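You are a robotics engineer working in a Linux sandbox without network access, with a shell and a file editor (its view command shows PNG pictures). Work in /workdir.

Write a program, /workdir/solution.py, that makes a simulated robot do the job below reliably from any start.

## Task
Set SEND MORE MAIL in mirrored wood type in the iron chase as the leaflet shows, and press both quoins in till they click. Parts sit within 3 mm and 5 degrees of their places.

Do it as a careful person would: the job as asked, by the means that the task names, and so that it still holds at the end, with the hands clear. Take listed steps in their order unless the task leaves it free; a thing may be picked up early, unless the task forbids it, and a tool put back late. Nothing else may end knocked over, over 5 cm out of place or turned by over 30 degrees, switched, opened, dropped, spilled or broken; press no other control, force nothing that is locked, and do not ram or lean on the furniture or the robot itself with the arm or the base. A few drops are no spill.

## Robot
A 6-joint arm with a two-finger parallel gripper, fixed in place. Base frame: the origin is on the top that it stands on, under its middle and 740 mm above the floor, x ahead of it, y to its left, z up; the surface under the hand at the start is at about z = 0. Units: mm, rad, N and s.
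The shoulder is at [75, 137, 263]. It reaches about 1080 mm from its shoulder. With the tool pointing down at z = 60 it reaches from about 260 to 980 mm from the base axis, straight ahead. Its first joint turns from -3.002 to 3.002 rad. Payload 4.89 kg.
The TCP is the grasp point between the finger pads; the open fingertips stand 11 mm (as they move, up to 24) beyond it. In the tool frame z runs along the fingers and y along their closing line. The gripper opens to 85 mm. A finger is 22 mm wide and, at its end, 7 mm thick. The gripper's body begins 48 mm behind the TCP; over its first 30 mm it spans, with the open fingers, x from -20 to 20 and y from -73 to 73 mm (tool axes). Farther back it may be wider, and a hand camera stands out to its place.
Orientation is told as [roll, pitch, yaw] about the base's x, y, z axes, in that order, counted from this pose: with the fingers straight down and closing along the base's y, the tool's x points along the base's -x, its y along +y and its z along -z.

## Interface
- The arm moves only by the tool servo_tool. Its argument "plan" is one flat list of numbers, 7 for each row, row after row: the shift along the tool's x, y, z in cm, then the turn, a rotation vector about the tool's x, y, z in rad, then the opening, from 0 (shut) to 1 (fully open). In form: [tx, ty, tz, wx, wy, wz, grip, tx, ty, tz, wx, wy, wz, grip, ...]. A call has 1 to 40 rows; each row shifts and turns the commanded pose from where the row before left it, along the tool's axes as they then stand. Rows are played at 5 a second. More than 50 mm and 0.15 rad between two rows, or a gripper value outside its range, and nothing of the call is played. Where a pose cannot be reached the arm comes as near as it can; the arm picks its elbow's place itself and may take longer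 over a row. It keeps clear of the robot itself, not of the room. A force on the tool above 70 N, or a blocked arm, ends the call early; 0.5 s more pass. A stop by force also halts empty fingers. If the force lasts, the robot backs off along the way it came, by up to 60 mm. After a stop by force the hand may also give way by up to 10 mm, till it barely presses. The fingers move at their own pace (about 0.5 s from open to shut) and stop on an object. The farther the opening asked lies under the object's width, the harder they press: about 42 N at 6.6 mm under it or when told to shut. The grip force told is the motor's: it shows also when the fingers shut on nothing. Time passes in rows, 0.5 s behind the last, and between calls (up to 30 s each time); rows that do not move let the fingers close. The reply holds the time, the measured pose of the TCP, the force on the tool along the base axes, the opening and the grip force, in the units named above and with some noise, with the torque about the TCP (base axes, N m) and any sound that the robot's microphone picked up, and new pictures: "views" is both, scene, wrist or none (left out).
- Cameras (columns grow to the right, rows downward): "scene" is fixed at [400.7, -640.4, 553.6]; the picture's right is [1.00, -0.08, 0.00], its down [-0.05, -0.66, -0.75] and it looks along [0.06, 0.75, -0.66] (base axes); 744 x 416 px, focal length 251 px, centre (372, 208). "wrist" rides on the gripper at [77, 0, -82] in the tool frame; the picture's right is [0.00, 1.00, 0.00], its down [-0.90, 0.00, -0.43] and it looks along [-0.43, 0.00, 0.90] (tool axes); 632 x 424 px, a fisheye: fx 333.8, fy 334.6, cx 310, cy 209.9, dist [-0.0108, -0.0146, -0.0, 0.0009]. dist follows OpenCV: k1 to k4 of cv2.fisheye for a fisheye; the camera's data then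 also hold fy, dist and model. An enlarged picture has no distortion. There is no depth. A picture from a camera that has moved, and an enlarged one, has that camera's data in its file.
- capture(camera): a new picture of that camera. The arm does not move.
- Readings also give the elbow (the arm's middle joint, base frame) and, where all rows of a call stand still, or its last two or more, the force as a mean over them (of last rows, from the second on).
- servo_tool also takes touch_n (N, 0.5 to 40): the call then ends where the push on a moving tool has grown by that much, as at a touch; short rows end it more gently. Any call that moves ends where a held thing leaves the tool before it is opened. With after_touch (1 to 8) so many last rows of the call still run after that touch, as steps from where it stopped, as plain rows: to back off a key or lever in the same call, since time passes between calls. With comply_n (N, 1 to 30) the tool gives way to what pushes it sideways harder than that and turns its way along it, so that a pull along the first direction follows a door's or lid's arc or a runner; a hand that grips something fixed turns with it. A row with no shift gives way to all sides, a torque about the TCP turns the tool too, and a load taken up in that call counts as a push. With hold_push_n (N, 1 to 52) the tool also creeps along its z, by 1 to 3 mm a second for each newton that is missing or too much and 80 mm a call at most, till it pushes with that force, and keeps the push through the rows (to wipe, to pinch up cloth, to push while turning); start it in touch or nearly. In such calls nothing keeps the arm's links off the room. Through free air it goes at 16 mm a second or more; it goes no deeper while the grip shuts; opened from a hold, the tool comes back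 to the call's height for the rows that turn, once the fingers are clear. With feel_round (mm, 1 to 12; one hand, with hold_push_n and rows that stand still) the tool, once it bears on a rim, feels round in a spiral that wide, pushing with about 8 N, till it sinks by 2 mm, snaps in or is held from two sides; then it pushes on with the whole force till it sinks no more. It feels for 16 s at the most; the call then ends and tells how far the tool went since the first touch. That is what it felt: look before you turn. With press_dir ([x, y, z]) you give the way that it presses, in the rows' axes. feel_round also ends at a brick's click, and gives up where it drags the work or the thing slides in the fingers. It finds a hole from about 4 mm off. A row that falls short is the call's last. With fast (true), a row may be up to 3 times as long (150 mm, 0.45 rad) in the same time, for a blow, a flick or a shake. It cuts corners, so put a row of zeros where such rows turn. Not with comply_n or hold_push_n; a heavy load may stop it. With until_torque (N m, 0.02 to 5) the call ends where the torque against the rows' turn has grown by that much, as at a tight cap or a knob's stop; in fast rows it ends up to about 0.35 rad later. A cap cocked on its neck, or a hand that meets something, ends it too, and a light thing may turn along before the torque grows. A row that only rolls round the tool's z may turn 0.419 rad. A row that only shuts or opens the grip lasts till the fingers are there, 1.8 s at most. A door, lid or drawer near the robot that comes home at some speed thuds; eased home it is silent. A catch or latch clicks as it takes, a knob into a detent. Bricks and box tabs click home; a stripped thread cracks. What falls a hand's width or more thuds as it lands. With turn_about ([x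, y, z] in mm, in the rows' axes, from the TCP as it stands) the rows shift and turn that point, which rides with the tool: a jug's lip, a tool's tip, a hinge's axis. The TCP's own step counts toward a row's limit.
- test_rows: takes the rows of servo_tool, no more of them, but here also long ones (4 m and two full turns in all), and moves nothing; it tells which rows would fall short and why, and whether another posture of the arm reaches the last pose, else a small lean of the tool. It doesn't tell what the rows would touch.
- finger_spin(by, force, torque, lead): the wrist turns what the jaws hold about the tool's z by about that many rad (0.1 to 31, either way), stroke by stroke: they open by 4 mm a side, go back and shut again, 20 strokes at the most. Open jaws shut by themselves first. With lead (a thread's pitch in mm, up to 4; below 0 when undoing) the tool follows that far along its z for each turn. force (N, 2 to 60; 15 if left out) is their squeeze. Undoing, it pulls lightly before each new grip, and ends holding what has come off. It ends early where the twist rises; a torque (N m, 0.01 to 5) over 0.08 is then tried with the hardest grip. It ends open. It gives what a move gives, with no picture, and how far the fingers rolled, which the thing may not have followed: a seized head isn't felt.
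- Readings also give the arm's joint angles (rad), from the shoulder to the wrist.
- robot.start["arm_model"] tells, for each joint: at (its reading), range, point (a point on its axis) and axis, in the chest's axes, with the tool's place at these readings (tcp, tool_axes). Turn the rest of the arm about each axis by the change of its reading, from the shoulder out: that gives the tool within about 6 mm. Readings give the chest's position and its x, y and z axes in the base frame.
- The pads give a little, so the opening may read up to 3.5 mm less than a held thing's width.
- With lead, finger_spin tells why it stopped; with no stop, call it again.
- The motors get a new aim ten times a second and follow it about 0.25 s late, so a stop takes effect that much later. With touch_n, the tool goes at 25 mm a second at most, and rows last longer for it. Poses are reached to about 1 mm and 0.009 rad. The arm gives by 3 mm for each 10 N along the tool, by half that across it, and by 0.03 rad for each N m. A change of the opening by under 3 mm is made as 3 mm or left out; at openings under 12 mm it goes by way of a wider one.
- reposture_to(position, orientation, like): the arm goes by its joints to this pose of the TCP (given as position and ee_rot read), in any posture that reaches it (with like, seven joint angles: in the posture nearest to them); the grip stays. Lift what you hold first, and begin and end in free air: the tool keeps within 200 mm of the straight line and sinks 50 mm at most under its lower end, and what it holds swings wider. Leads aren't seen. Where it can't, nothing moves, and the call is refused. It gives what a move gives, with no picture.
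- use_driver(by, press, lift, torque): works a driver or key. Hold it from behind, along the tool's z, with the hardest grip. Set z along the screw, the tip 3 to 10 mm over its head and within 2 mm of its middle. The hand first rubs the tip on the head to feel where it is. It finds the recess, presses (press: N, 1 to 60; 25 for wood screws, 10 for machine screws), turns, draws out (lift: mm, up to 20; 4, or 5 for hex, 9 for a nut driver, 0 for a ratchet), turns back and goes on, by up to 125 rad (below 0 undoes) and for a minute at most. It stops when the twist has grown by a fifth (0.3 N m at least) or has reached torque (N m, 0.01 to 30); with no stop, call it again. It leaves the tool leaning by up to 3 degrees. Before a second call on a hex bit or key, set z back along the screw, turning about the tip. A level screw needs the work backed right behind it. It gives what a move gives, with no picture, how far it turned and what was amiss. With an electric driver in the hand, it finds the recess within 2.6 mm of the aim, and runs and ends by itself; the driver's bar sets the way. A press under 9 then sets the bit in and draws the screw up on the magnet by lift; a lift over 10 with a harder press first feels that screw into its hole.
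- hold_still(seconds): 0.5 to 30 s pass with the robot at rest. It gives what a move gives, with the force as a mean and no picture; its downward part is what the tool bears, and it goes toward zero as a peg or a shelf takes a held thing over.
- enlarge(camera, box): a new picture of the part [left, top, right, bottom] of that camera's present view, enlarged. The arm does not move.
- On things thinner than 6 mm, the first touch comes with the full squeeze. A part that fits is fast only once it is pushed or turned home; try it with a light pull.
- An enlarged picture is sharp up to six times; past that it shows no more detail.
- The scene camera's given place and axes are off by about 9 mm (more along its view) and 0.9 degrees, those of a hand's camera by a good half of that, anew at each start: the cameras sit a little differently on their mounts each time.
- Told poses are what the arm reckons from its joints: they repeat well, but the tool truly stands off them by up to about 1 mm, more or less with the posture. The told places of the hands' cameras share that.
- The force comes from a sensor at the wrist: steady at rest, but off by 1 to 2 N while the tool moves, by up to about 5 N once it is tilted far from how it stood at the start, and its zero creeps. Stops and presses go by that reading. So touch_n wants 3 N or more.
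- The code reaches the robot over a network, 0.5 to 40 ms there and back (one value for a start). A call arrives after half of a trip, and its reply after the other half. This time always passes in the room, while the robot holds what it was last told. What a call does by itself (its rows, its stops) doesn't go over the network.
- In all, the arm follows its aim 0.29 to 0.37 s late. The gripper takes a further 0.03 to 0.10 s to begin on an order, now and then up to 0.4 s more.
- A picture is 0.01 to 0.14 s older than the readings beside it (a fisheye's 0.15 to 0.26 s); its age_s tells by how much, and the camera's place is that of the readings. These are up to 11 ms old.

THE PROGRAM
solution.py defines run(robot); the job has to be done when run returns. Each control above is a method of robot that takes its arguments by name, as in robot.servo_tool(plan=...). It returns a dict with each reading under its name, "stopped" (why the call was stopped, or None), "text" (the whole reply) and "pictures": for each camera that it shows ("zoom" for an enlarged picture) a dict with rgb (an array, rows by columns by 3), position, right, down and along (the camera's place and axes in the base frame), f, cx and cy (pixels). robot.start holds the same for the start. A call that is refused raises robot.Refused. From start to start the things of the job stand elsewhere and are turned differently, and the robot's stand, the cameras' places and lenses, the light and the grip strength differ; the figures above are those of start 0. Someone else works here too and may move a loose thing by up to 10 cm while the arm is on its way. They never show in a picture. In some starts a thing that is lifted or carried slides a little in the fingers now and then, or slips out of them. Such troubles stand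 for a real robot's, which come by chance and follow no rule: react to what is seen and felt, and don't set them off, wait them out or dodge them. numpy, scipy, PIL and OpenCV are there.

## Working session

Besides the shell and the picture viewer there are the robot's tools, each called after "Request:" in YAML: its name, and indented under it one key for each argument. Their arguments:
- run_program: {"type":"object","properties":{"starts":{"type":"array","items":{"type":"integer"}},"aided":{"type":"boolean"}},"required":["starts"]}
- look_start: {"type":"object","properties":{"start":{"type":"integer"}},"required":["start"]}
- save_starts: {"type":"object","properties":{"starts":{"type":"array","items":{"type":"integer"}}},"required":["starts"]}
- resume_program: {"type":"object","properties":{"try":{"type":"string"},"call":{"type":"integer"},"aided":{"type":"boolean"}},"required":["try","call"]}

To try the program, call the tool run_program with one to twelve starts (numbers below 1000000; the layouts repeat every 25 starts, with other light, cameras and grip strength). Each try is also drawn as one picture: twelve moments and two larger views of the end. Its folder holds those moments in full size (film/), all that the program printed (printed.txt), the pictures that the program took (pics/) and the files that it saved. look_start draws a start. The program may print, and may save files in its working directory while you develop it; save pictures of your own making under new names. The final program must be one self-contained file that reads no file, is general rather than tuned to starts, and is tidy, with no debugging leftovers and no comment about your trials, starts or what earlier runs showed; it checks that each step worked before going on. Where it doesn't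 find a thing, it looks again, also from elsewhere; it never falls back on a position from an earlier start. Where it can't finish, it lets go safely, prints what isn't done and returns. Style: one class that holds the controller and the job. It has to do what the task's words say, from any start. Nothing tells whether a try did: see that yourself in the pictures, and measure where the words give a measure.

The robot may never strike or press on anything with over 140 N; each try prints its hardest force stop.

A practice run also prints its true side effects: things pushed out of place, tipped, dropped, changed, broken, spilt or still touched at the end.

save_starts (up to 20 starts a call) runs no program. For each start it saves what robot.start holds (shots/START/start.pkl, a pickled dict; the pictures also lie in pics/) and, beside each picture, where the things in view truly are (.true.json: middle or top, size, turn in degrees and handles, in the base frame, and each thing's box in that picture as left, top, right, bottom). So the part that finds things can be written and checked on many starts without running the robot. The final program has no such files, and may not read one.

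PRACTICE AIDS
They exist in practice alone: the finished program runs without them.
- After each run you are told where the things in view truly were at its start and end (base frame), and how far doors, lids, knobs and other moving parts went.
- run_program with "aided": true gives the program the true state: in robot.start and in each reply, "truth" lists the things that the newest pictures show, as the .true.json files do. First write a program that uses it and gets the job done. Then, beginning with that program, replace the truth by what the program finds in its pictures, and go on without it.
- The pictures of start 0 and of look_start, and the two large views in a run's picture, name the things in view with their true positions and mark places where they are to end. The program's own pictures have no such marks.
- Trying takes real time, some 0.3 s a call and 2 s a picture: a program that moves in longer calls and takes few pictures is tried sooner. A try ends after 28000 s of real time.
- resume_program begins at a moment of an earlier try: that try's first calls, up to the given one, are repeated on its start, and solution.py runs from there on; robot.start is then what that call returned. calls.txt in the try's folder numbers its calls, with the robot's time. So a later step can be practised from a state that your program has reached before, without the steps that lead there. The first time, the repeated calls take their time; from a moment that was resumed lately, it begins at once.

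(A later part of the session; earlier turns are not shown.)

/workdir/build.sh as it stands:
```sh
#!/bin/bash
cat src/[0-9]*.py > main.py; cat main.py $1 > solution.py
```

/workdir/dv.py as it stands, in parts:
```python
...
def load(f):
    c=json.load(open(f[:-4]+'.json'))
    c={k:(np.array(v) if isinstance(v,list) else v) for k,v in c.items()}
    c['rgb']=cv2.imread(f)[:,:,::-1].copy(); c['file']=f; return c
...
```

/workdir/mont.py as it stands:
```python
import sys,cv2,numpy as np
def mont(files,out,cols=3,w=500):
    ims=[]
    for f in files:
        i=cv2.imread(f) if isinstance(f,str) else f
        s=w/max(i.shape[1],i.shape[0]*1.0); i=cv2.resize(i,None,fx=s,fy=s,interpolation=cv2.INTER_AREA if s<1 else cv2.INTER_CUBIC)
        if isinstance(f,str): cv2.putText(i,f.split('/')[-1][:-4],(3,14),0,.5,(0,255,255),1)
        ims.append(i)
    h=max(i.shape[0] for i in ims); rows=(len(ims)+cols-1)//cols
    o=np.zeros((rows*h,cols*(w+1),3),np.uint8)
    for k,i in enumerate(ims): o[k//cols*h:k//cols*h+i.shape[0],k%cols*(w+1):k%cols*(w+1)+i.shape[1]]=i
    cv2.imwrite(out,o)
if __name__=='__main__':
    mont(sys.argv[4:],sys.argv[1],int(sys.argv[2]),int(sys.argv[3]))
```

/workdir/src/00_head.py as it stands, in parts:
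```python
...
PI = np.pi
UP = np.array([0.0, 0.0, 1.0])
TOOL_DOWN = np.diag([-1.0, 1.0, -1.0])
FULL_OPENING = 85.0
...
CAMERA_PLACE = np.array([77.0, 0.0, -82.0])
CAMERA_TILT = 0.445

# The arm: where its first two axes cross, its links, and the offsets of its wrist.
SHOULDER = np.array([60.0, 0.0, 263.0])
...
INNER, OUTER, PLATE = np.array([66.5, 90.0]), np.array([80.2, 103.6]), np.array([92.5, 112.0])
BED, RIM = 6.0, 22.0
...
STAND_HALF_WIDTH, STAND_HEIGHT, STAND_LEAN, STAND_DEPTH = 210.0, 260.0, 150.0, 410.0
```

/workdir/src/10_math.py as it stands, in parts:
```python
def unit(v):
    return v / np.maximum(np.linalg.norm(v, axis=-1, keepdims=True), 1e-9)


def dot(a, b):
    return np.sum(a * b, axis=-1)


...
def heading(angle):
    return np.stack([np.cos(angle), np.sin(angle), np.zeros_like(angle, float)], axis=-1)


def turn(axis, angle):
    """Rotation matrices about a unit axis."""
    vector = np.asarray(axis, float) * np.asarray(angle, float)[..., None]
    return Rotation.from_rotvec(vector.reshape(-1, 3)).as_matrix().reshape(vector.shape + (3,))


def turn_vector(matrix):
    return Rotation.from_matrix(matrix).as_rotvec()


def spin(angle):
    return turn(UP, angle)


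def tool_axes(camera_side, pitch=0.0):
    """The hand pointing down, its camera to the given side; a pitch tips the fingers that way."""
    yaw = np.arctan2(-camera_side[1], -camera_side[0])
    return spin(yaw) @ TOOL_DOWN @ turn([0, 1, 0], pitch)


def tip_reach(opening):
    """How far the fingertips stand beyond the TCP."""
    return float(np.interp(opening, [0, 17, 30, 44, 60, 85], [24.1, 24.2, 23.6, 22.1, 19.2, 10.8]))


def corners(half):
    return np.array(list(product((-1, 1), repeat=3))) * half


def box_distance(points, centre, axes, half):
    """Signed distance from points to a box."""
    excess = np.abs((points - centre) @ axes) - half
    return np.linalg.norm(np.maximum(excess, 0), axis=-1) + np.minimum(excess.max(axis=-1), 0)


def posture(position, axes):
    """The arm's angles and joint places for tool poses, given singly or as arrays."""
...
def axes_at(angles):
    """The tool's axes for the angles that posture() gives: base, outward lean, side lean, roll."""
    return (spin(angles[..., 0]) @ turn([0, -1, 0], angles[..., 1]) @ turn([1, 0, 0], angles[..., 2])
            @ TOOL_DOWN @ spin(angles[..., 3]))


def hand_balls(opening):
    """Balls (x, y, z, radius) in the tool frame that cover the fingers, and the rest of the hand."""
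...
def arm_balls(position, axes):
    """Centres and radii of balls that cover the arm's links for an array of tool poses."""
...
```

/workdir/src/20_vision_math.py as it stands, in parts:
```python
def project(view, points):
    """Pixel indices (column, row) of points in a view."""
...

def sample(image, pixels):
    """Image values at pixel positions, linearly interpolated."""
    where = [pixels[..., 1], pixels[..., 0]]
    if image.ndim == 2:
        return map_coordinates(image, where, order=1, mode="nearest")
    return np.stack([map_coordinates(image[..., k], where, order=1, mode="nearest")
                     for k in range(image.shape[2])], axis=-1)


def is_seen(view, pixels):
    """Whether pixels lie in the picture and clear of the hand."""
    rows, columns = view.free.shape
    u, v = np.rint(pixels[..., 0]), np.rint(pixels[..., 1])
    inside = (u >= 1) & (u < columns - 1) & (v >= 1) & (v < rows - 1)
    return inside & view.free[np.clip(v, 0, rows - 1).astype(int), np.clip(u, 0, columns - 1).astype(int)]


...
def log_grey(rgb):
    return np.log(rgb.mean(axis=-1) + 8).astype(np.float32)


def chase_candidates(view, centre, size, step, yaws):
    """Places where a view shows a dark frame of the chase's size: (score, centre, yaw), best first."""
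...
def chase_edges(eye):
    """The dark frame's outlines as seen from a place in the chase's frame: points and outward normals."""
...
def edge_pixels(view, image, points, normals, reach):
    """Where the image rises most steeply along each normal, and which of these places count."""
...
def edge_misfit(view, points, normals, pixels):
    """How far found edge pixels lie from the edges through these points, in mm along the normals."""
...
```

View /workdir/v/a.png

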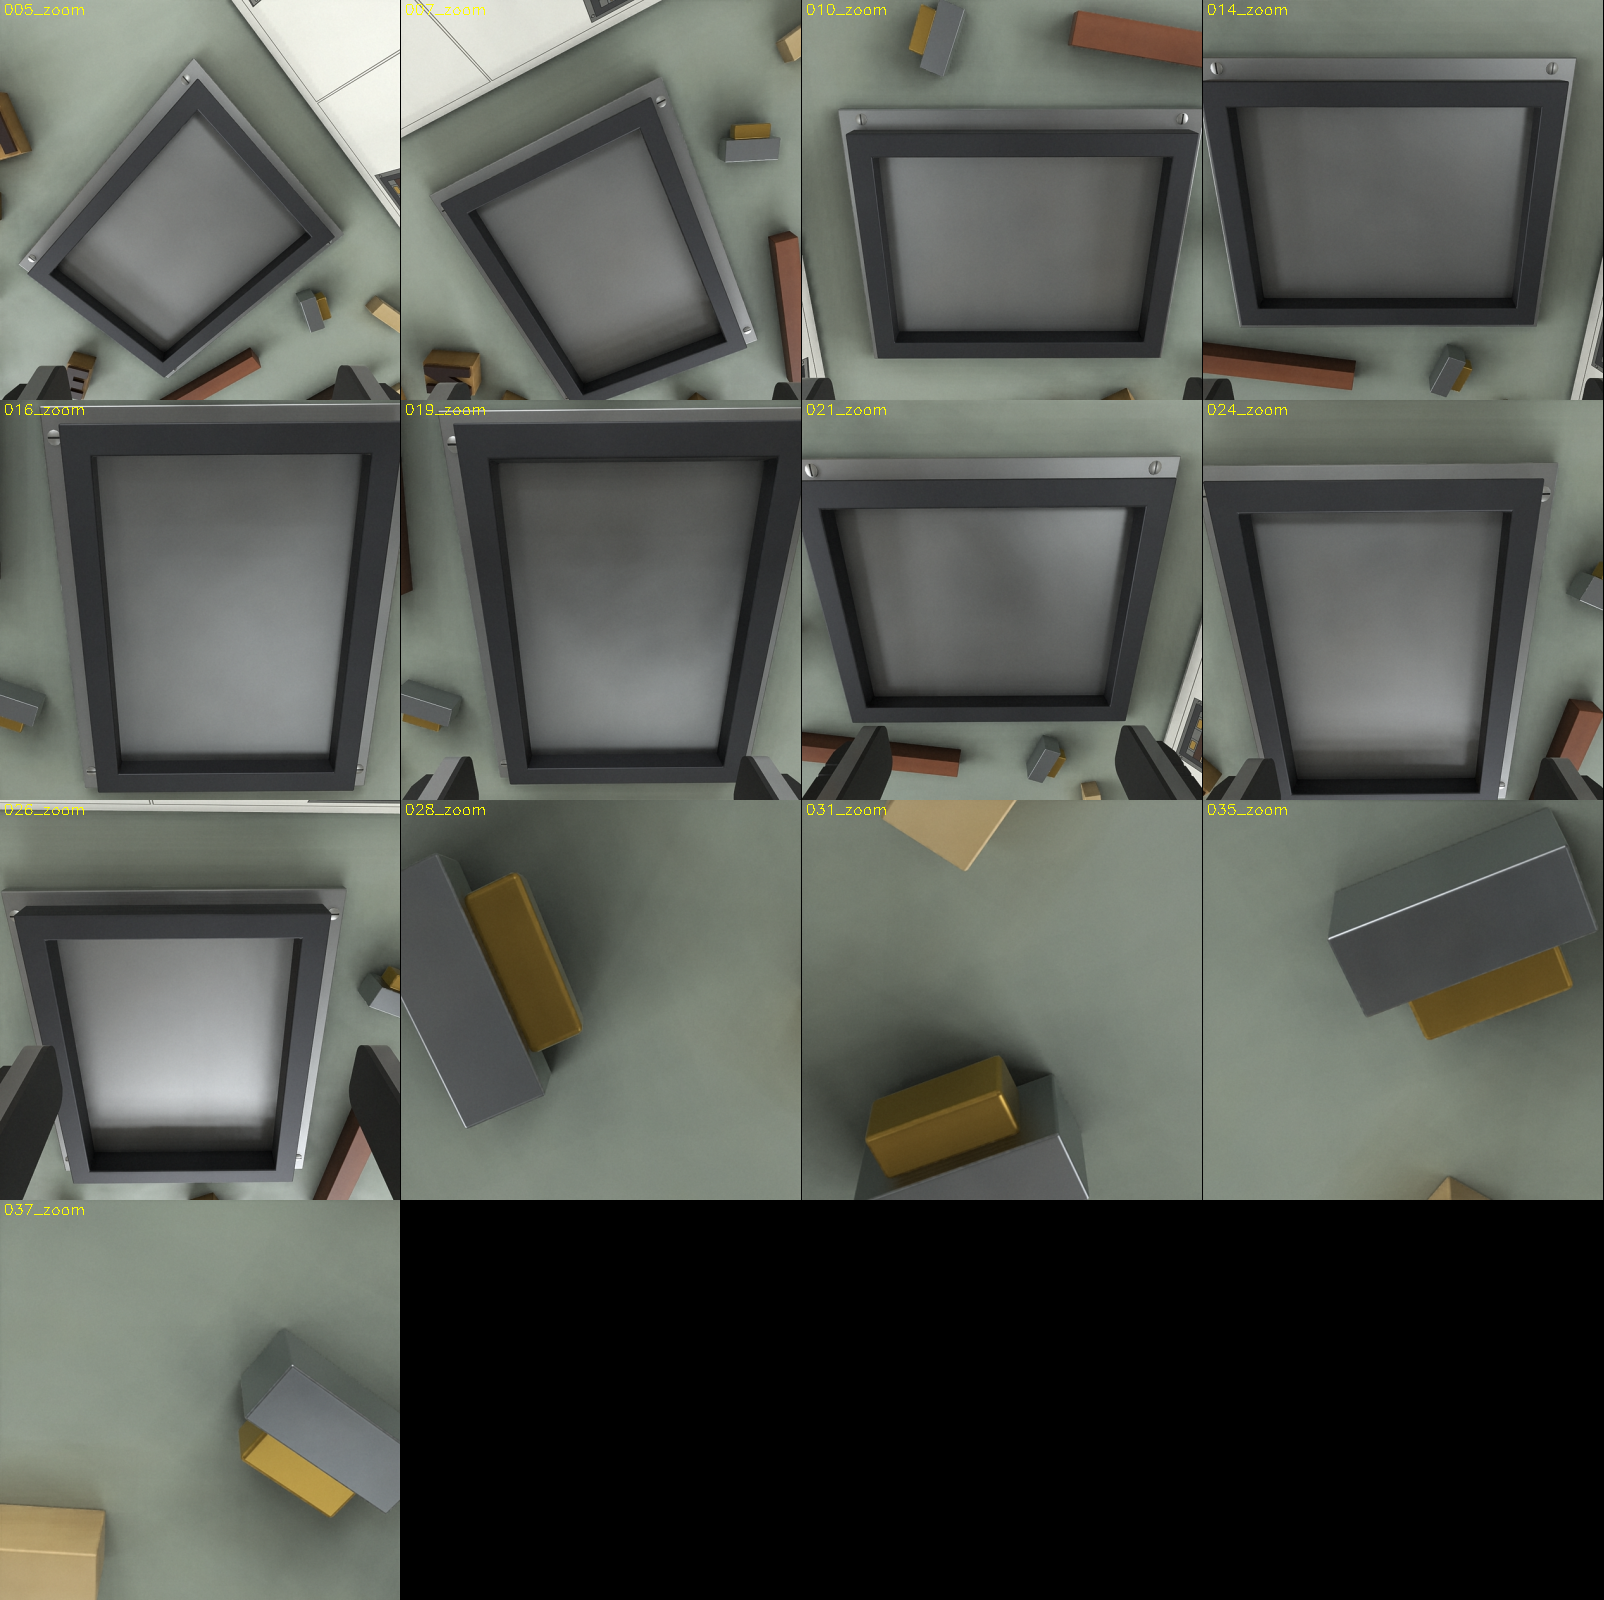

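```bash
cd /workdir; P=runs/009_start0/pics; python3 mont.py v/a.png 3 520 $P/000_wrist.png $P/005_wrist.png $P/008_wrist.png $P/023_wrist.png $P/084_wrist.png $P/085_wrist.png; python3 - <<'E'
import pickle
d=pickle.load(open('shots/0/start.pkl','rb'))
print({k:(v if k not in('pictures','arm_model','text') else '..') for k,v in d.items()})
print({k:(v if k!='rgb' else v.shape) for k,v in d['pictures']['wrist'].items()})
for s in range(12):
    d=pickle.load(open(f'shots/{s}/start.pkl','rb')); print(s,d['position'],d['ee_rot'],d['chest position'],d['pictures']['scene']['position'].round())
E
cat runs/006_start0/pics/005_zoom.json; grep -n enlarge runs/006_start0/solution.py | head
```

```text
{'stopped': None, 'text': '..', 'time': 0.0, 'position': [456.1, 90.1, 347.7], 'ee_rot': [0.0, 0.0, 0.0], 'ft_force': [0.0, 0.0, 0.0], 'torque': [0.0, 0.0, 0.0], 'opening': 85.2, 'gripper_force': 0.1, 'joint angles': [-0.112, -0.236, 0.0, 2.028, 1.794, 1.571, -0.112], 'elbow': [-38.1, 18.0, 676.1], 'chest position': [0.2, -0.1, 263.0], 'chest axes': [[1.0, 0.0, 0.0], [0.0, 1.0, 0.0], [0.0, 0.0, 1.0]], 'pictures': '..', 'arm_model': '..'}
{'position': array([379.6,  89.6, 429.4]), 'right': array([-1.e-04,  1.e+00, -4.e-04]), 'down': array([9.022e-01, 3.000e-04, 4.314e-01]), 'along': array([ 4.314e-01, -3.000e-04, -9.022e-01]), 'f': 333.8, 'cx': 310.0, 'cy': 209.9, 'fy': 334.6, 'dist': array([-0.0108, -0.0146, -0.    ,  0.0009]), 'model': 'fisheye', 'age_s': 0.231, 'rgb': (424, 632, 3)}
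0 [456.1, 90.1, 347.7] [0.0, 0.0, 0.0] [0.2, -0.1, 263.0] [ 401. -640.  554.]
1 [398.7, 374.1, 285.1] [0.0, 0.0, 0.0] [-0.0, -0.1, 263.1] [ 226. -643.  713.]
2 [420.6, -476.0, 346.1] [0.0, 0.0, 0.0] [0.0, 0.1, 263.0] [  54. -640.  556.]
3 [509.0, 148.3, 319.5] [0.0, 0.0, 0.0] [-0.1, 0.0, 263.1] [ 399. -641.  553.]
4 [190.4, -435.2, 255.3] [0.0, 0.0, 0.0] [-0.1, 0.1, 263.1] [ 398. -497.  710.]
5 [536.4, 140.0, 350.8] [0.0, 0.0, 0.0] [0.0, -0.1, 263.2] [ 406. -642.  554.]
6 [619.7, -23.5, 327.9] [0.0, 0.0, 0.0] [0.1, -0.0, 262.9] [ 230. -499.  554.]
7 [518.1, 263.7, 247.4] [0.0, 0.0, 0.0] [0.1, -0.1, 263.0] [ 404. -492.  553.]
8 [527.0, -97.1, 261.7] [0.0, 0.0, 0.002] [-0.2, 0.0, 262.9] [ 404. -497.  710.]
9 [83.6, -595.0, 269.1] [0.002, -0.002, 0.0] [-0.0, -0.1, 263.1] [ 222. -501.  709.]
10 [759.4, 77.2, 155.7] [0.0, -0.002, 0.0] [-0.0, 0.1, 263.2] [ 405. -642.  553.]
11 [403.5, -230.9, 281.9] [0.001, 0.0, -0.001] [0.0, 0.0, 263.1] [ 223. -649.  550.]
{"position": [656.0, -64.5, 302.7], "right": [-0.0005, 1.0, -0.0004], "down": [0.9022, 0.0007, 0.4313], "along": [0.4313, -0.0002, -0.9022], "f": 554.5, "cx": 312.0, "cy": 444.7, "age_s": 0.237}42:    return robot.enlarge(camera='wrist',box=[int(max(0,u.min())),int(max(0,v.min())),int(min(632,u.max())),int(min(424,v.max()))])
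```

View /workdir/v/a.png

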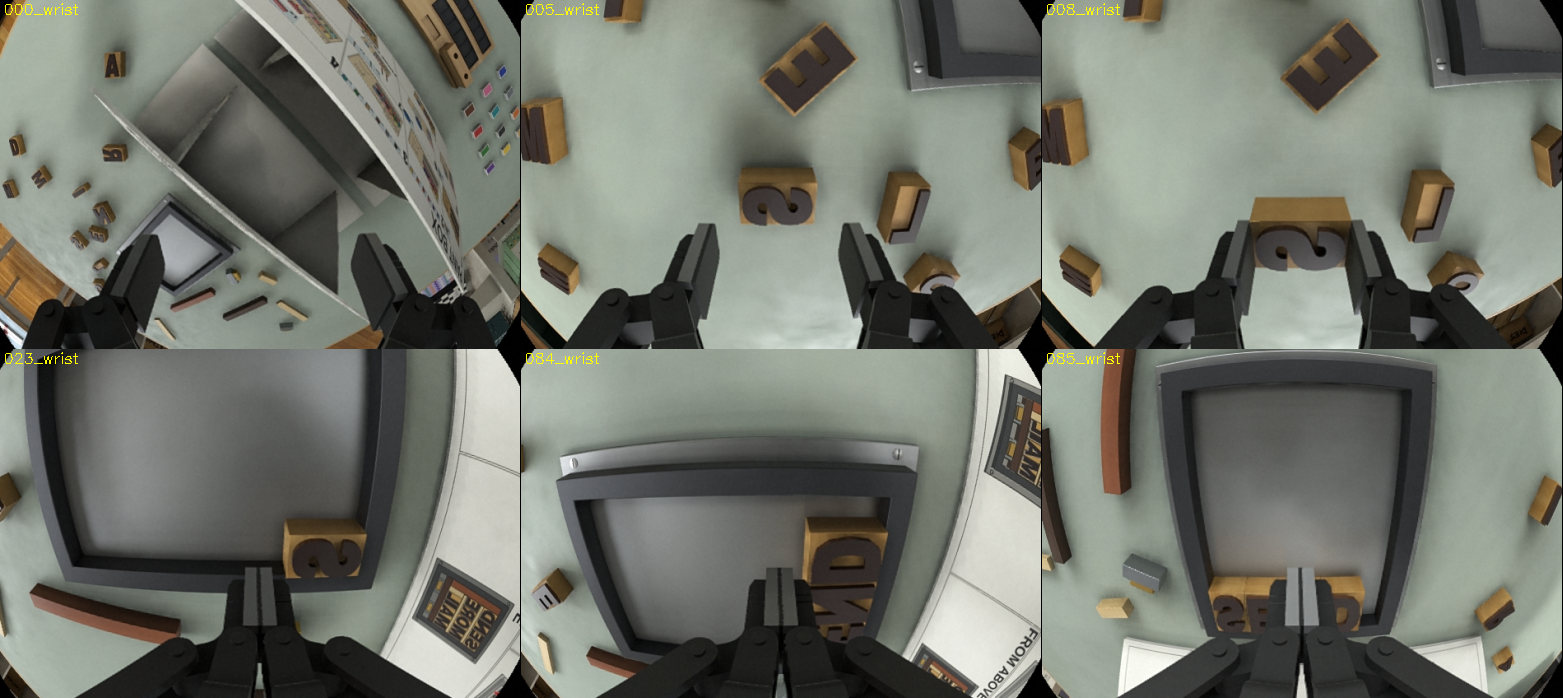

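```bash
cd /workdir
mkdir -p tails data
cat > src/30_class.py <<'E'
class Trouble(Exception):
    """Something has not gone as it should."""


class Compositor:
    """Drives the robot, and sets the forme with it."""

    def __init__(self, robot):
        self.robot = robot
        self.reading = robot.start
        self.position, self.axes = self.measured()      # the pose that the arm was last told
        self.opening = FULL_OPENING                     # the opening that the fingers were last told
        self.mount = np.zeros(6)                        # how the hand camera sits off its given place
        self.table = 0.0
        self.chase = None
        self.stand = None
        self.parts = []
        self.load = None
        self.random = np.random.default_rng(0)

    # ------------------------------------------------------------------ moving

    def measured(self):
        axes = Rotation.from_euler("xyz", self.reading["ee_rot"]).as_matrix() @ TOOL_DOWN
        return np.array(self.reading["position"], float), axes

    def rows(self, positions, axes):
        """The plan rows that lead from the present pose through the given ones."""
        from_positions = np.concatenate([[self.position], positions[:-1]])
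        from_axes = np.concatenate([[self.axes], axes[:-1]])
        shifts = np.einsum("nji,nj->ni", from_axes, positions - from_positions) / 10
        turns = turn_vector(from_axes.transpose(0, 2, 1) @ axes)
        return np.column_stack([shifts, turns, np.full(len(shifts), self.opening / FULL_OPENING)])

    def play(self, positions, axes, **options):
        """Moves through the poses. Returns why the arm stopped early, or None."""
        for first in range(0, len(positions), 40):
            leg, leg_axes = positions[first:first + 40], axes[first:first + 40]
            self.reading = self.robot.servo_tool(plan=self.rows(leg, leg_axes).ravel().tolist(), **options)
            position, measured_axes = self.measured()
            stopped = self.reading["stopped"]
            if not stopped:
                error, twist = position - leg[-1], turn_vector(measured_axes @ leg_axes[-1].T)
                trust = 1.0 if np.linalg.norm(error) > 1.6 else 0.3 * (np.linalg.norm(leg[-1] - self.position) > 12)
                self.position = leg[-1] + trust * error
                self.axes = measured_axes if np.linalg.norm(twist) > 0.014 else leg_axes[-1]
            elif "row's line" in stopped and np.allclose(leg_axes, self.axes):
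                way = unit(leg[-1] - self.position)
                self.position = self.position + way * dot(position - self.position, way)
                return stopped
            else:
                self.position, self.axes = position, measured_axes
                return stopped
        return None

    def move(self, position, axes=None, step=40.0, **options):
        """Goes in a straight line. Returns why the arm stopped early, or None."""
        end = (position, self.axes if axes is None else axes)
        return self.play(*line((self.position, self.axes), end, step), **options)

    def rest(self, rows=1):
        return self.play(np.tile(self.position, (rows, 1)), np.tile(self.axes, (rows, 1, 1)))

    def touch(self, shift, force=3.0):
        """Goes slowly by the shift till something is felt. Returns whether it was."""
        return self.move(self.position + shift, step=2.0, touch_n=force) is not None

    def set_opening(self, opening):
        if opening != self.opening:
            self.opening = opening
            self.rest()

    # ------------------------------------------------------------------ keeping clear

    def in_chase(self, x, y, z):
        return self.chase.centre + self.chase.axes @ [x, y, z]

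    def stand_distance(self, points):
        """Distance from points to the ridge that the two leaflet stands form."""
        if self.stand is None:
            return points[..., 2] - STAND_HEIGHT + 200 * (points[..., 0] ** 2 + points[..., 1] ** 2 < 260 ** 2)
        local = (points - self.stand.centre) @ self.stand.axes
        y, z = np.minimum(local[..., 1], STAND_DEPTH - local[..., 1]), local[..., 2]
        slope = unit(np.array([STAND_LEAN, STAND_HEIGHT]))
        off = z * slope[0] - y * slope[1]
        past = y * slope[0] + z * slope[1] - np.hypot(STAND_LEAN, STAND_HEIGHT)
        profile = np.where((past > 0) & (y < STAND_LEAN), np.hypot(y - STAND_LEAN, z - STAND_HEIGHT),
                           np.maximum(off, z - STAND_HEIGHT))
        beside = np.abs(local[..., 0]) - STAND_HALF_WIDTH
        return np.hypot(np.maximum(profile, 0), np.maximum(beside, 0)) + np.minimum(np.maximum(profile, beside), 0)

    def fixtures(self):
        """Boxes (centre, axes, half size) for the robot's foot plate and the chase."""
        boxes = [(np.array([-65.0, 0, 0]), np.eye(3), np.array([205.0, 215, 45]))]
        if self.chase is not None:
            boxes.append((self.chase.centre, self.chase.axes, np.r_[PLATE, BED]))
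            for axis, sign in product((0, 1), (-1, 1)):
                centre, half = np.zeros(3), np.r_[OUTER, RIM]
                centre[axis], half[axis] = sign * (OUTER + INNER)[axis] / 2, (OUTER - INNER)[axis] / 2
                boxes.append((self.in_chase(*centre), self.chase.axes, half))
        return boxes

    def obstacles(self, but=None):
        return self.fixtures() + [box for part in self.parts if part is not but and part is not self.load
                                  for box in part.boxes()]

    def slack(self, positions, axes, opening=None, but=None):
        """For each pose, the room that the arm, the hand and its load have to spare."""
        fingers, body = hand_balls(self.opening if opening is None else opening)
        balls = [fingers + [0, 0, 0, 0.5], body + [0, 0, 0, 3]]
        if self.load is not None and self.load is not but:
            balls.append(np.column_stack([self.load.in_hand_outline(), np.full(len(self.load.outline), 2.0)]))
        balls = np.concatenate(balls)
        links, link_radii, works = arm_balls(positions, axes)
        centres = np.concatenate([positions[:, None] + balls[:, :3] @ axes.transpose(0, 2, 1), links], axis=1)
        radii = np.r_[balls[:, 3], link_radii + 2]
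        gap = np.minimum(centres[..., 2] - self.table, self.stand_distance(centres) - 3)
        low = centres[..., 2] - radii < 140
        points, nearest = centres[low], gap[low]
        for box in self.obstacles(but):
            nearest = np.minimum(nearest, box_distance(points, *box))
        gap[low] = nearest
        return np.where(works, (gap - radii).min(axis=1), -100.0)

    def route(self, start, end):
        """Poses that lead from one pose to another with room to spare, or None."""
        needed = min(10.0, self.slack(*stack([start, end])).min() - 0.5)
        lowest = max(start[0][2], end[0][2])
        for attempt in range(400):
            height = lowest + (0, 25, 60, 130, 220, 330)[attempt % 6] * (1 - lowest / 520)
            stops = [start] + [(np.r_[p[:2], height], a) for p, a in (start, end)] + [end]
            if attempt >= 3 and attempt not in (9, 10, 11):
                spread = self.random.normal(size=(2, 3)) * [1, 1, 0.3] * min(60 + 3 * attempt, 220)
                angles = np.linspace(posture(*start).angles, posture(*end).angles, 5)[[1, 3]]
                angles[:, 1:3] *= self.random.random()
                places = np.linspace(stops[1][0], stops[2][0], 5)[[1, 3]] + spread
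                stops[2:2] = zip(places, axes_at(angles))
                if attempt % 4 == 0:
                    stops = stops[:1] + stops[2:4] + stops[5:]
            legs = [sweep(a, b) for a, b in zip(stops, stops[1:])]
            positions, axes = (np.concatenate(column) for column in zip(*legs))
            if self.slack(positions, axes).min() >= needed and self.slack(*halfway(positions, axes)).min() >= needed:
                return positions, axes
        return None

    def travel(self, position, axes):
        """Goes to a pose by a clear way, and comes to rest there."""
        path = self.route((self.position, self.axes), (position, axes))
        if path is None:
            raise Trouble("there is no clear way for the arm")
        stopped = self.play(*(np.concatenate([column, column[-1:], column[-1:]]) for column in path))
        if stopped:
            raise Trouble("the arm was stopped on its way: " + stopped)

E
cat > src/40_survey.py <<'E'
    # ------------------------------------------------------------------ looking

    def view_from(self, picture, on_hand=True):
        told = Rotation.from_matrix(np.array([picture["right"], picture["down"], picture["along"]]).T).as_matrix()
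        view = Record(rgb=picture["rgb"].astype(np.float32), told=(np.array(picture["position"], float), told),
                      fx=picture["f"], fy=picture.get("fy", picture["f"]), cx=picture["cx"], cy=picture["cy"],
                      dist=picture.get("dist"), free=np.ones(picture["rgb"].shape[:2], bool))
        view = remounted(view, self.mount * on_hand)
        if on_hand:
            view.free = clear_of_hand(view, *self.measured(), self.reading["opening"])
        return view

    def look(self):
        return self.view_from(self.robot.capture(camera="wrist")["pictures"]["wrist"])

    def zoom(self, view, point, radius):
        """An enlarged view of what lies round a point in the hand camera's present view."""
        pixels = project(view, point + corners(np.array([radius, radius, 12.0])) * [0.85, 0.85, 1])
        rows, columns = view.free.shape
        size = np.clip(np.ptp(pixels, axis=0).max(), 70, rows)
        left, top = np.clip((pixels.min(axis=0) + pixels.max(axis=0) - size) / 2, 0, [columns - size, rows - size])
        box = [int(left), int(top), int(left) + int(size), int(top) + int(size)]
        return self.view_from(self.robot.enlarge(camera="wrist", box=box)["pictures"]["zoom"])

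    def in_sight(self, eyes, points):
        """Whether the lines from eyes to points pass the leaflet stands."""
        steps = np.linspace(0.03, 1, 16)[:, None]
        samples = points[..., None, :] + steps * (eyes - points)[..., None, :]
        return self.stand_distance(samples).min(axis=-1) > 5

    def vantages(self, target, distance):
        """Poses from which the hand camera sees a target, those that look down steeply and lie near first."""
        grid = np.array(list(product((-0.5, -0.25, 0, 0.25, 0.5, 0.75, 1.0), (-0.6, -0.3, 0, 0.3, 0.6),
                                     np.linspace(-2.6, 2.6, 14))))
        base = posture(target, TOOL_DOWN).angles[0]
        axes = axes_at(np.column_stack([np.full(len(grid), base), grid]))
        sight = axes @ [-np.sin(CAMERA_TILT - 0.2), 0, np.cos(CAMERA_TILT - 0.2)]
        eyes = target - distance * sight
        positions = eyes - axes @ CAMERA_PLACE
        good = (self.slack(positions, axes) > 12) & self.in_sight(eyes, np.broadcast_to(target, eyes.shape))
        effort = np.abs(posture(positions, axes).angles - posture(self.position, self.axes).angles).sum(axis=1)
        cost = np.arccos(-sight[:, 2]) + 0.05 * effort + 0.1 * np.abs(grid[:, :2]).sum(axis=1)
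        return [(positions[k], axes[k]) for k in np.argsort(cost) if good[k]]

    def look_at(self, target, distance):
        for position, axes in self.vantages(target, distance)[:4]:
            if self.route((self.position, self.axes), (position, axes)):
                self.travel(position, axes)
                return self.look()
        raise Trouble("there is no place to look from")

    # ------------------------------------------------------------------ finding the chase and the leaflet

    def find_chase(self):
        """Looks for the chase from afar, and makes sure of it from above."""
        pictures = self.robot.start["pictures"]
        views = [self.view_from(pictures["scene"], on_hand=False), self.view_from(pictures["wrist"])]
        self.move(np.r_[self.position[:2], max(self.position[2], SURVEY_HEIGHT)])
        for bearing in (0.0, -0.8, 0.8, -1.5, 1.5, 0.0):
            guesses = [guess for view in views
                       for guess in chase_candidates(view, (350, 0), 2000, 4, np.arange(0, PI, PI / 30))[:2]]
            for score, centre, yaw in sorted(guesses, key=lambda guess: -guess[0]):
                if score < 0.1 or not 280 < np.linalg.norm(centre) < 1000:
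                    continue
                view = self.look_from_above(centre)
                for score, centre, yaw in chase_candidates(view, centre, 440, 2, yaw + np.linspace(-0.3, 0.3, 13))[:1]:
                    chase = fit_chase(view, Record(centre=centre, axes=spin(yaw)))
                    if score > 0.15 and chase.misfit < 1.5:
                        self.chase = chase
                        return view
            views = [self.look_from_above(620 * heading(bearing))]
        raise Trouble("the chase was not found")

    def look_from_above(self, centre):
        """A view of a place on the table, from above anything that stands there."""
        radius = np.clip(np.linalg.norm(centre[:2]), 400, 720)
        self.travel(radius * unit(centre * [1, 1, 0]) + SURVEY_HEIGHT * UP, tool_axes(-centre))
        return self.look()

    def find_stand(self, view):
        """Finds the leaflet, and turns the chase's frame so that its y points there."""
        for attempt in range(1, 5):
            score, stand = fit_stand(view, self.chase)
            if score > 0.12:
                self.stand = stand
                if dot(stand.centre - self.chase.centre, self.chase.axes[:, 1]) < 0:
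                    self.chase.axes = self.chase.axes @ spin(PI)
                return
            view = self.look_from_above(self.chase.centre + 150 * heading(attempt * PI / 2))
        raise Trouble("the leaflet was not found")

    def calibrate(self, high_view):
        """Feels the bed's height, then finds the camera's mount and the chase's place from several views."""
        hover = self.in_chase(0, -20, 110)
        rolls = [tool_axes(self.chase.axes @ heading(k * PI / 2)) for k in range(4)]
        rolls.sort(key=lambda axes: posture(hover, axes).angles[3])
        self.opening = 0.0
        sightings = [(high_view, self.chase.sighting)]
        for axes in rolls:
            position = self.in_chase(0, 0, 125) - 45 * axes[:, 0]
            position = next((p for p in position - np.outer([0, 20, 40, 60, 80], self.chase.axes[:, 1])
                             if self.slack(p[None], axes[None])[0] > 10), None)
            if position is not None:
                self.travel(position, axes)
                view = self.zoom(self.look(), self.in_chase(0, 0, RIM), 135)
                yaw = np.arctan2(*self.chase.axes[1::-1, 0])
                for _, centre, yaw in chase_candidates(view, self.chase.centre, 300, 1, [yaw])[:1]:
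                    sighted = fit_chase(view, Record(centre=centre, axes=spin(yaw)))
                    if sighted.misfit < 0.6:
                        sightings.append((view, sighted.sighting))
        if len(sightings) < 3:
            raise Trouble("the chase was not seen well enough")
        self.travel(self.in_chase(0, -30, BED + 40), min(rolls, key=lambda axes: np.linalg.norm(axes - self.axes)))
        if not self.touch(-28 * UP):
            raise Trouble("the chase's bed was not felt")
        self.table = self.reading["position"][2] - tip_reach(0) - BED
        self.move(self.position + 60 * UP)
        self.chase.centre[2] = self.table
        self.mount, self.chase = fit_mount(sightings, self.chase)
        self.stand = fit_stand(remounted(high_view, self.mount), self.chase)[1]

E
python3 - <<'E'
s=open('src/10_math.py').read()
s+='''def stack(poses):
    return np.array([pose[0] for pose in poses]), np.array([pose[1] for pose in poses])


def line(start, end, step=40.0):
    """Poses on the straight line between two (position, axes) pairs, the first left out."""
    vector = turn_vector(end[1] @ start[1].T)
    angle = np.linalg.norm(vector)
    count = int(max(1, np.ceil(np.linalg.norm(end[0] - start[0]) / step), np.ceil(angle / 0.12)))
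    t = np.arange(1, count + 1) / count
    return start[0] + t[:, None] * (end[0] - start[0]), turn(unit(vector), t * angle) @ start[1]


def sweep(start, end):
    """Like line(), but turning the wrist's joints evenly, the long way round if need be."""
    first, last = posture(*start).angles, posture(*end).angles
    change = np.abs(last - first)
    angle = change[1] + change[2] + abs((last - first) @ [1, 0, 0, -1]) + 0.5 * change[0]
    count = int(max(1, np.ceil(np.linalg.norm(end[0] - start[0]) / 40), np.ceil(angle / 0.13)))
    t = np.arange(1, count + 1)[:, None] / count
    return start[0] + t * (end[0] - start[0]), axes_at(first + t * (last - first))


def halfway(positions, axes):
    """The poses in the middle between neighbouring ones."""
    turns = turn_vector(axes[1:] @ axes[:-1].transpose(0, 2, 1))
    return (positions[1:] + positions[:-1]) / 2, Rotation.from_rotvec(turns / 2).as_matrix() @ axes[:-1]


'''
open('src/10_math.py','w').write(s)
s=open('src/20_vision_math.py').read()
s=s.replace('''def sample(image, pixels):''','''def remounted(view, mount):
    """The view with its camera shifted and turned from where it was told to be."""
    position, axes = view.told
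    return Record(**{**vars(view), "position": position + axes @ mount[:3],
                     "axes": axes @ Rotation.from_rotvec(mount[3:]).as_matrix()})


def clear_of_hand(view, position, axes, opening):
    """The pixels of a hand camera's view that show the room."""
    free = np.ones(view.rgb.shape[:2], np.uint8)
    if view.dist is not None:
        free = cv2.circle(0 * free, (int(view.cx), int(view.cy)), 335, 1, -1)
    ring = np.stack([np.cos(np.arange(12) * PI / 6), np.sin(np.arange(12) * PI / 6)], axis=-1)
    for *place, radius in np.concatenate(hand_balls(opening)):
        if place[0] < 40 and place[2] > -60:
            centre = position + axes @ place
            across = np.linalg.svd((centre - view.position)[None])[2][1:]
            outline = project(view, centre + 1.1 * radius * ring @ across)
            cv2.fillConvexPoly(free, np.clip(outline, -5000, 5000).astype(np.int32), 0)
    return free > 0


def sample(image, pixels):''')
s+='''def sighting_misfit(view, sighting, centre, axes):
    points, normals, pixels = sighting
    return edge_misfit(view, centre + points @ axes.T, normals @ axes.T, pixels)


def fit_chase(view, guess, reaches=(7, 4, 2.5)):
    """The chase's place by its edges in one view, with the edge pixels that were found."""
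    grey = log_grey(view.rgb)
    pose = np.r_[guess.centre, np.arctan2(guess.axes[1, 0], guess.axes[0, 0])]
    for reach in reaches:
        axes = spin(pose[3])
        points, normals = chase_edges((view.position - pose[:3]) @ axes)
        reach += np.linalg.norm(view.position - pose[:3]) / view.fx
        pixels, good = edge_pixels(view, grey, pose[:3] + points @ axes.T, normals @ axes.T, reach)
        sighting = points[good], normals[good], pixels[good]
        if good.sum() < 50:
            return Record(centre=guess.centre, axes=guess.axes, misfit=np.inf)
        fit = least_squares(lambda p: sighting_misfit(view, sighting, p[:3], spin(p[3])), pose,
                            loss="cauchy", f_scale=reach / 6, x_scale=[1, 1, 3, 0.01])
        pose = fit.x
    return Record(centre=np.r_[pose[:2], guess.centre[2]], axes=spin(pose[3]), sighting=sighting,
                  misfit=np.percentile(np.abs(fit.fun), 70))


def fit_mount(sightings, chase):
    """The camera's mount and the chase's place that explain all sightings of its edges."""
    def misfit(p):
        centre = np.r_[p[6:8], chase.centre[2]]
        edges = [sighting_misfit(remounted(view, p[:6]), sighting, centre, spin(p[8]))
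                 * (1.0 if view.dist is None else 0.5) for view, sighting in sightings]
        return np.concatenate(edges + [p[:6] * [0.02, 0.02, 0.02, 10, 10, 10]])

    pose = np.r_[np.zeros(6), chase.centre[:2], np.arctan2(chase.axes[1, 0], chase.axes[0, 0])]
    for scale in (2.0, 0.25):
        fit = least_squares(misfit, pose, loss="cauchy", f_scale=scale, x_scale=[1, 1, 1] + [0.005] * 3 + [1, 1, 0.01])
        pose = fit.x
    return pose[:6], Record(centre=np.r_[pose[6:8], chase.centre[2]], axes=spin(pose[8]),
                            misfit=np.percentile(np.abs(fit.fun), 70))


def fit_stand(view, chase):
    """The best match for the leaflet's white margin on either side of the chase: (score, stand)."""
    grey = cv2.GaussianBlur(log_grey(view.rgb), (0, 0), 0.7)
    slope = unit(np.array([0, STAND_LEAN, STAND_HEIGHT]))
    across, up = np.linspace(-200, 200, 24)[:, None] * [1, 0, 0], np.linspace(15, 285, 12)[:, None] * slope
    points = np.concatenate([across, up + [STAND_HALF_WIDTH, 0, 0], up - [STAND_HALF_WIDTH, 0, 0]])
    inwards = np.repeat([slope, [-1, 0, 0], [1, 0, 0]], [24, 12, 12], axis=0)
    yaw = np.arctan2(chase.axes[1, 0], chase.axes[0, 0])

    def scores(poses, margin):
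        axes = spin(yaw + poses[:, 2])
        centres = chase.centre + (axes @ np.column_stack([poses[:, :2], np.zeros(len(poses))])[..., None])[..., 0]
        inside, outside = (project(view, centres[:, None] + (points + s * inwards) @ axes.transpose(0, 2, 1))
                           for s in (margin, -margin))
        contrast = np.clip(sample(grey, inside) - sample(grey, outside), -0.3, 0.3)
        return (contrast * (is_seen(view, inside) & is_seen(view, outside))).mean(axis=1), centres, axes

    poses = np.array(list(product(np.arange(-120, 121, 8), np.arange(112, 280, 6),
                                  np.add.outer([0, PI], np.arange(-0.36, 0.37, 0.03)).ravel())))
    for margin, step in ((6, [3, 2, 0.01]), (3, [1, 0.7, 0.003]), (2, [0, 0, 0])):
        score, centres, axes = scores(poses, margin)
        best = score.argmax()
        poses = poses[best] + np.array(list(product(range(-4, 5), repeat=3))) * step
    return score[best], Record(centre=centres[best], axes=axes[best])


'''
open('src/20_vision_math.py','w').write(s)
s=open('src/00_head.py').read()
s=s.replace("CAMERA_TILT = 0.445\n","CAMERA_TILT = 0.445\nSURVEY_HEIGHT = 400.0\n")
open('src/00_head.py','w').write(s)
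E
cat > tails/collect.py <<'E'


import pickle
np.set_printoptions(suppress=True, precision=2, linewidth=200)
def slim(v): return {**vars(v), 'rgb': v.rgb.astype(np.uint8), 'free': np.packbits(v.free), 'shape': v.free.shape}
class Spy:
    def __init__(s, r): s.r = r; s.start = r.start; s.Refused = r.Refused; s.truth = []; s.note(r.start)
    def note(s, d):
        t = d.get('truth') or []
        for x in (t if isinstance(t, list) else t.get('things', [])):
            if not any(x['name'] == y['name'] and np.linalg.norm(np.subtract(x['centre'], y['centre'])) < 3 for y in s.truth): s.truth.append(x)
    def __getattr__(s, n):
        def f(**k):
            d = getattr(s.r, n)(**k); s.note(d); return d
        return f
def run(robot):
    robot = Spy(robot); j = Compositor(robot); D = dict(views=[])
    try:
        v = j.find_chase(); D['high'] = slim(v); print('chase', j.chase.centre, j.chase.misfit)
        j.find_stand(v)
        j.calibrate(v)
        c = j.chase
        print('mount', j.mount[:3], j.mount[3:] * 1000, 'chase', c.centre, np.degrees(np.arctan2(c.axes[1, 0], c.axes[0, 0])), c.misfit)
        print('stand', (j.stand.centre - c.centre) @ c.axes, np.degrees(turn_vector(c.axes.T @ j.stand.axes)[2]))
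        for k in (0, 2):
            ax = tool_axes(c.axes @ heading(k * PI / 2))
            if j.slack(j.in_chase(0, 0, 70)[None], ax[None])[0] < 0: continue
            j.travel(j.in_chase(0, -20, 70), ax); out = []
            for d, lim in ((np.array([1, 0, 0]), 50), (np.array([-1, 0, 0]), 50), (np.array([0, -1, 0]), 73), (np.array([0, 1, 0]), 73)):
                p = j.in_chase(*(d * lim), 34)
                if j.slack(p[None] + 40 * UP, ax[None])[0] < 3: out.append(np.nan); continue
                j.move(p); j.touch(c.axes @ d * 12); out.append((np.array(j.reading['position']) - c.centre) @ c.axes @ d); j.move(j.position - c.axes @ d * 5)
            print('walls', k, np.array(out), 'centre', (out[0] - out[1]) / 2, (out[3] - out[2]) / 2)
            j.move(j.position + 50 * UP)
        j.opening = 85.0
        done = []
        for x, y in ((0, -120), (330, 0), (-380, 0)):
            try: v = j.look_at(j.in_chase(x, y, 0), 460)
            except Trouble as e: print(x, y, e); continue
            D['views'].append(('wide', slim(v)))
            for t in list(robot.truth):
                p = np.array(t['centre'], float); l = (p - c.centre) @ c.axes
                if t in done or (abs(l[0] - x) > 200 and abs(l[0]) < 500) or abs(l[0] - x) > 330 or l[1] > 420 or not is_seen(v, project(v, p)) or max(t['size']) > 150: continue
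                done.append(t); D['views'].append(('zoom', slim(j.zoom(v, p, max(t['size']) / 2 + 30))))
    finally:
        D.update(truth=robot.truth, chase=j.chase, stand=j.stand, mount=j.mount, table=j.table)
        pickle.dump(D, open('data.pkl', 'wb')); print(len(robot.truth), sorted(set(t['name'] for t in robot.truth if 'letter' not in t['name'])), j.reading['time'])
E
./build.sh tails/collect.py; python3 -c "import solution"
```

```text
(no output)
```

Request:
run_program:
  starts: [0,4]
  aided: true

```text
start 0: the program crashed; ended at 35 s after 19 calls; force stops 0; side effects: none; picture: runs/012_start0/film.png
truly, at the start (base frame, mm): side furniture strip middle [917.0, -63.0, 8.0], turned 36.0 degrees; letter s block middle [747.0, -319.0, 12.0], turned -57.0 degrees; letter e block middle [719.0, -251.0, 12.0], turned -12.0 degrees; letter n block middle [663.0, -217.0, 12.0], turned 105.0 degrees; letter d block middle [506.0, -429.0, 12.0], turned -88.0 degrees; thin reglet strip middle [961.0, 187.0, 4.0], turned -137.0 degrees; letter m block middle [616.0, -515.0, 12.0], turned 96.0 degrees; letter o block middle [903.0, -315.0, 12.0], turned 99.0 degrees; letter r block middle [533.0, -157.0, 12.0], turned -2.0 degrees; letter e block middle [896.0, -187.0, 12.0], turned -109.0 degrees; thin reglet strip middle [1081.0, -171.0, 4.0], turned 13.0 degrees; letter m block middle [583.0, -370.0, 12.0], turned 27.0 degrees; letter a block middle [381.0, -135.0, 12.0], turned 86.0 degrees; letter i block middle [611.0, -259.0, 12.0], turned 25.0 degrees; letter l block middle [819.0, -283.0, 12.0], turned 33.0 degrees; blank spacer middle [826.0, 119.0, 8.0], turned 146.0 degrees
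truly, at the end (base frame, mm): side furniture strip middle [917.0, -63.0, 8.0], turned 36.0 degrees; letter s block middle [747.0, -319.0, 12.0], turned -57.0 degrees; letter e block middle [719.0, -251.0, 12.0], turned -12.0 degrees; letter n block middle [663.0, -217.0, 12.0], turned 105.0 degrees; letter d block middle [506.0, -429.0, 12.0], turned -88.0 degrees; letter m block middle [616.0, -515.0, 12.0], turned 96.0 degrees; letter o block middle [903.0, -315.0, 12.0], turned 99.0 degrees; letter r block middle [533.0, -157.0, 12.0], turned -2.0 degrees; letter e block middle [896.0, -187.0, 12.0], turned -109.0 degrees; thin reglet strip middle [1081.0, -171.0, 4.0], turned 13.0 degrees; letter m block middle [583.0, -370.0, 12.0], turned 27.0 degrees; letter a block middle [381.0, -135.0, 12.0], turned 86.0 degrees; letter i block middle [611.0, -259.0, 12.0], turned 25.0 degrees; letter l block middle [819.0, -283.0, 12.0], turned 33.0 degrees; blank spacer middle [826.0, 119.0, 8.0], turned 146.0 degrees; foot furniture strip middle [943.0, 65.0, 8.0], turned -51.0 degrees
chase [765.24 -82.43   0.  ] 0.7029506834516672
mount [-2.33 -3.82  3.92] [ 6.    5.38 -1.53] chase [760.7  -81.99  -0.1 ] 45.16621627343383 0.26099407407561587
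stand [ -5.44 150.81   0.  ] -0.9740282517223825
16 ['blank spacer', 'side furniture strip', 'thin reglet strip'] 34.9
Traceback (most recent call last):
  File "solution.py", line 681, in run
    p = j.in_chase(*(d * lim), 34)
TypeError: Compositor.in_chase() takes 4 positional arguments but 5 were given

start 4: the program crashed; ended at 41 s after 21 calls; force stops 0; side effects: none; picture: runs/012_start4/film.png
truly, at the start (base frame, mm): side furniture strip middle [394.0, -118.0, 8.0], turned -86.0 degrees; letter s block middle [438.0, -805.0, 12.0], turned 7.0 degrees; letter e block middle [458.0, -643.0, 12.0], turned -160.0 degrees; letter n block middle [516.0, -906.0, 12.0], turned -69.0 degrees; letter d block middle [110.0, -810.0, 12.0], turned 59.0 degrees; thin reglet strip middle [644.0, -250.0, 4.0], turned 76.0 degrees; letter m block middle [306.0, -612.0, 12.0], turned 145.0 degrees; letter o block middle [278.0, -720.0, 12.0], turned -56.0 degrees; letter r block middle [449.0, -889.0, 12.0], turned 170.0 degrees; letter e block middle [355.0, -925.0, 12.0], turned -174.0 degrees; thin reglet strip middle [363.0, -350.0, 4.0], turned -21.0 degrees; letter m block middle [392.0, -679.0, 12.0], turned -168.0 degrees; letter a block middle [353.0, -747.0, 12.0], turned -80.0 degrees; letter i block middle [514.0, -744.0, 12.0], turned 80.0 degrees; letter l block middle [539.0, -512.0, 12.0], turned 52.0 degrees; blank spacer middle [419.0, -258.0, 8.0], turned -115.0 degrees
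truly, at the end (base frame, mm): side furniture strip middle [394.0, -118.0, 8.0], turned -86.0 degrees; letter s block middle [438.0, -805.0, 12.0], turned 7.0 degrees; letter e block middle [458.0, -643.0, 12.0], turned -160.0 degrees; letter d block middle [110.0, -810.0, 12.0], turned 59.0 degrees; thin reglet strip middle [644.0, -250.0, 4.0], turned 76.0 degrees; letter m block middle [306.0, -612.0, 12.0], turned 145.0 degrees; letter o block middle [278.0, -720.0, 12.0], turned -56.0 degrees; letter r block middle [449.0, -889.0, 12.0], turned 170.0 degrees; letter e block middle [355.0, -925.0, 12.0], turned -174.0 degrees; thin reglet strip middle [363.0, -350.0, 4.0], turned -21.0 degrees; letter m block middle [392.0, -679.0, 12.0], turned -168.0 degrees; letter a block middle [353.0, -747.0, 12.0], turned -80.0 degrees; letter i block middle [514.0, -744.0, 12.0], turned 80.0 degrees; letter l block middle [539.0, -512.0, 12.0], turned 52.0 degrees; blank spacer middle [419.0, -258.0, 8.0], turned -115.0 degrees; foot furniture strip middle [567.0, -383.0, 8.0], turned -99.0 degrees
chase [ 336.24 -468.15    0.  ] 0.42983866973255863
mount [2.51 3.14 8.13] [-0.93  3.69 11.72] chase [ 344.93 -470.55   -0.1 ] 89.13992057179384 0.29899160133478686
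stand [-105.39  129.      0.  ] 3.208563652732618
17 ['blank spacer', 'foot furniture strip', 'side furniture strip', 'thin reglet strip'] 40.9
Traceback (most recent call last):
  File "solution.py", line 681, in run
    p = j.in_chase(*(d * lim), 34)
TypeError: Compositor.in_chase() takes 4 positional arguments but 5 were given
```

```bash
cd /workdir; sed -i 's/j.in_chase(\*(d \* lim), 34)/j.in_chase(*(d * lim)[:2], 34)/' tails/collect.py; ./build.sh tails/collect.py; wc -l solution.py
```

```text
698 solution.py
```

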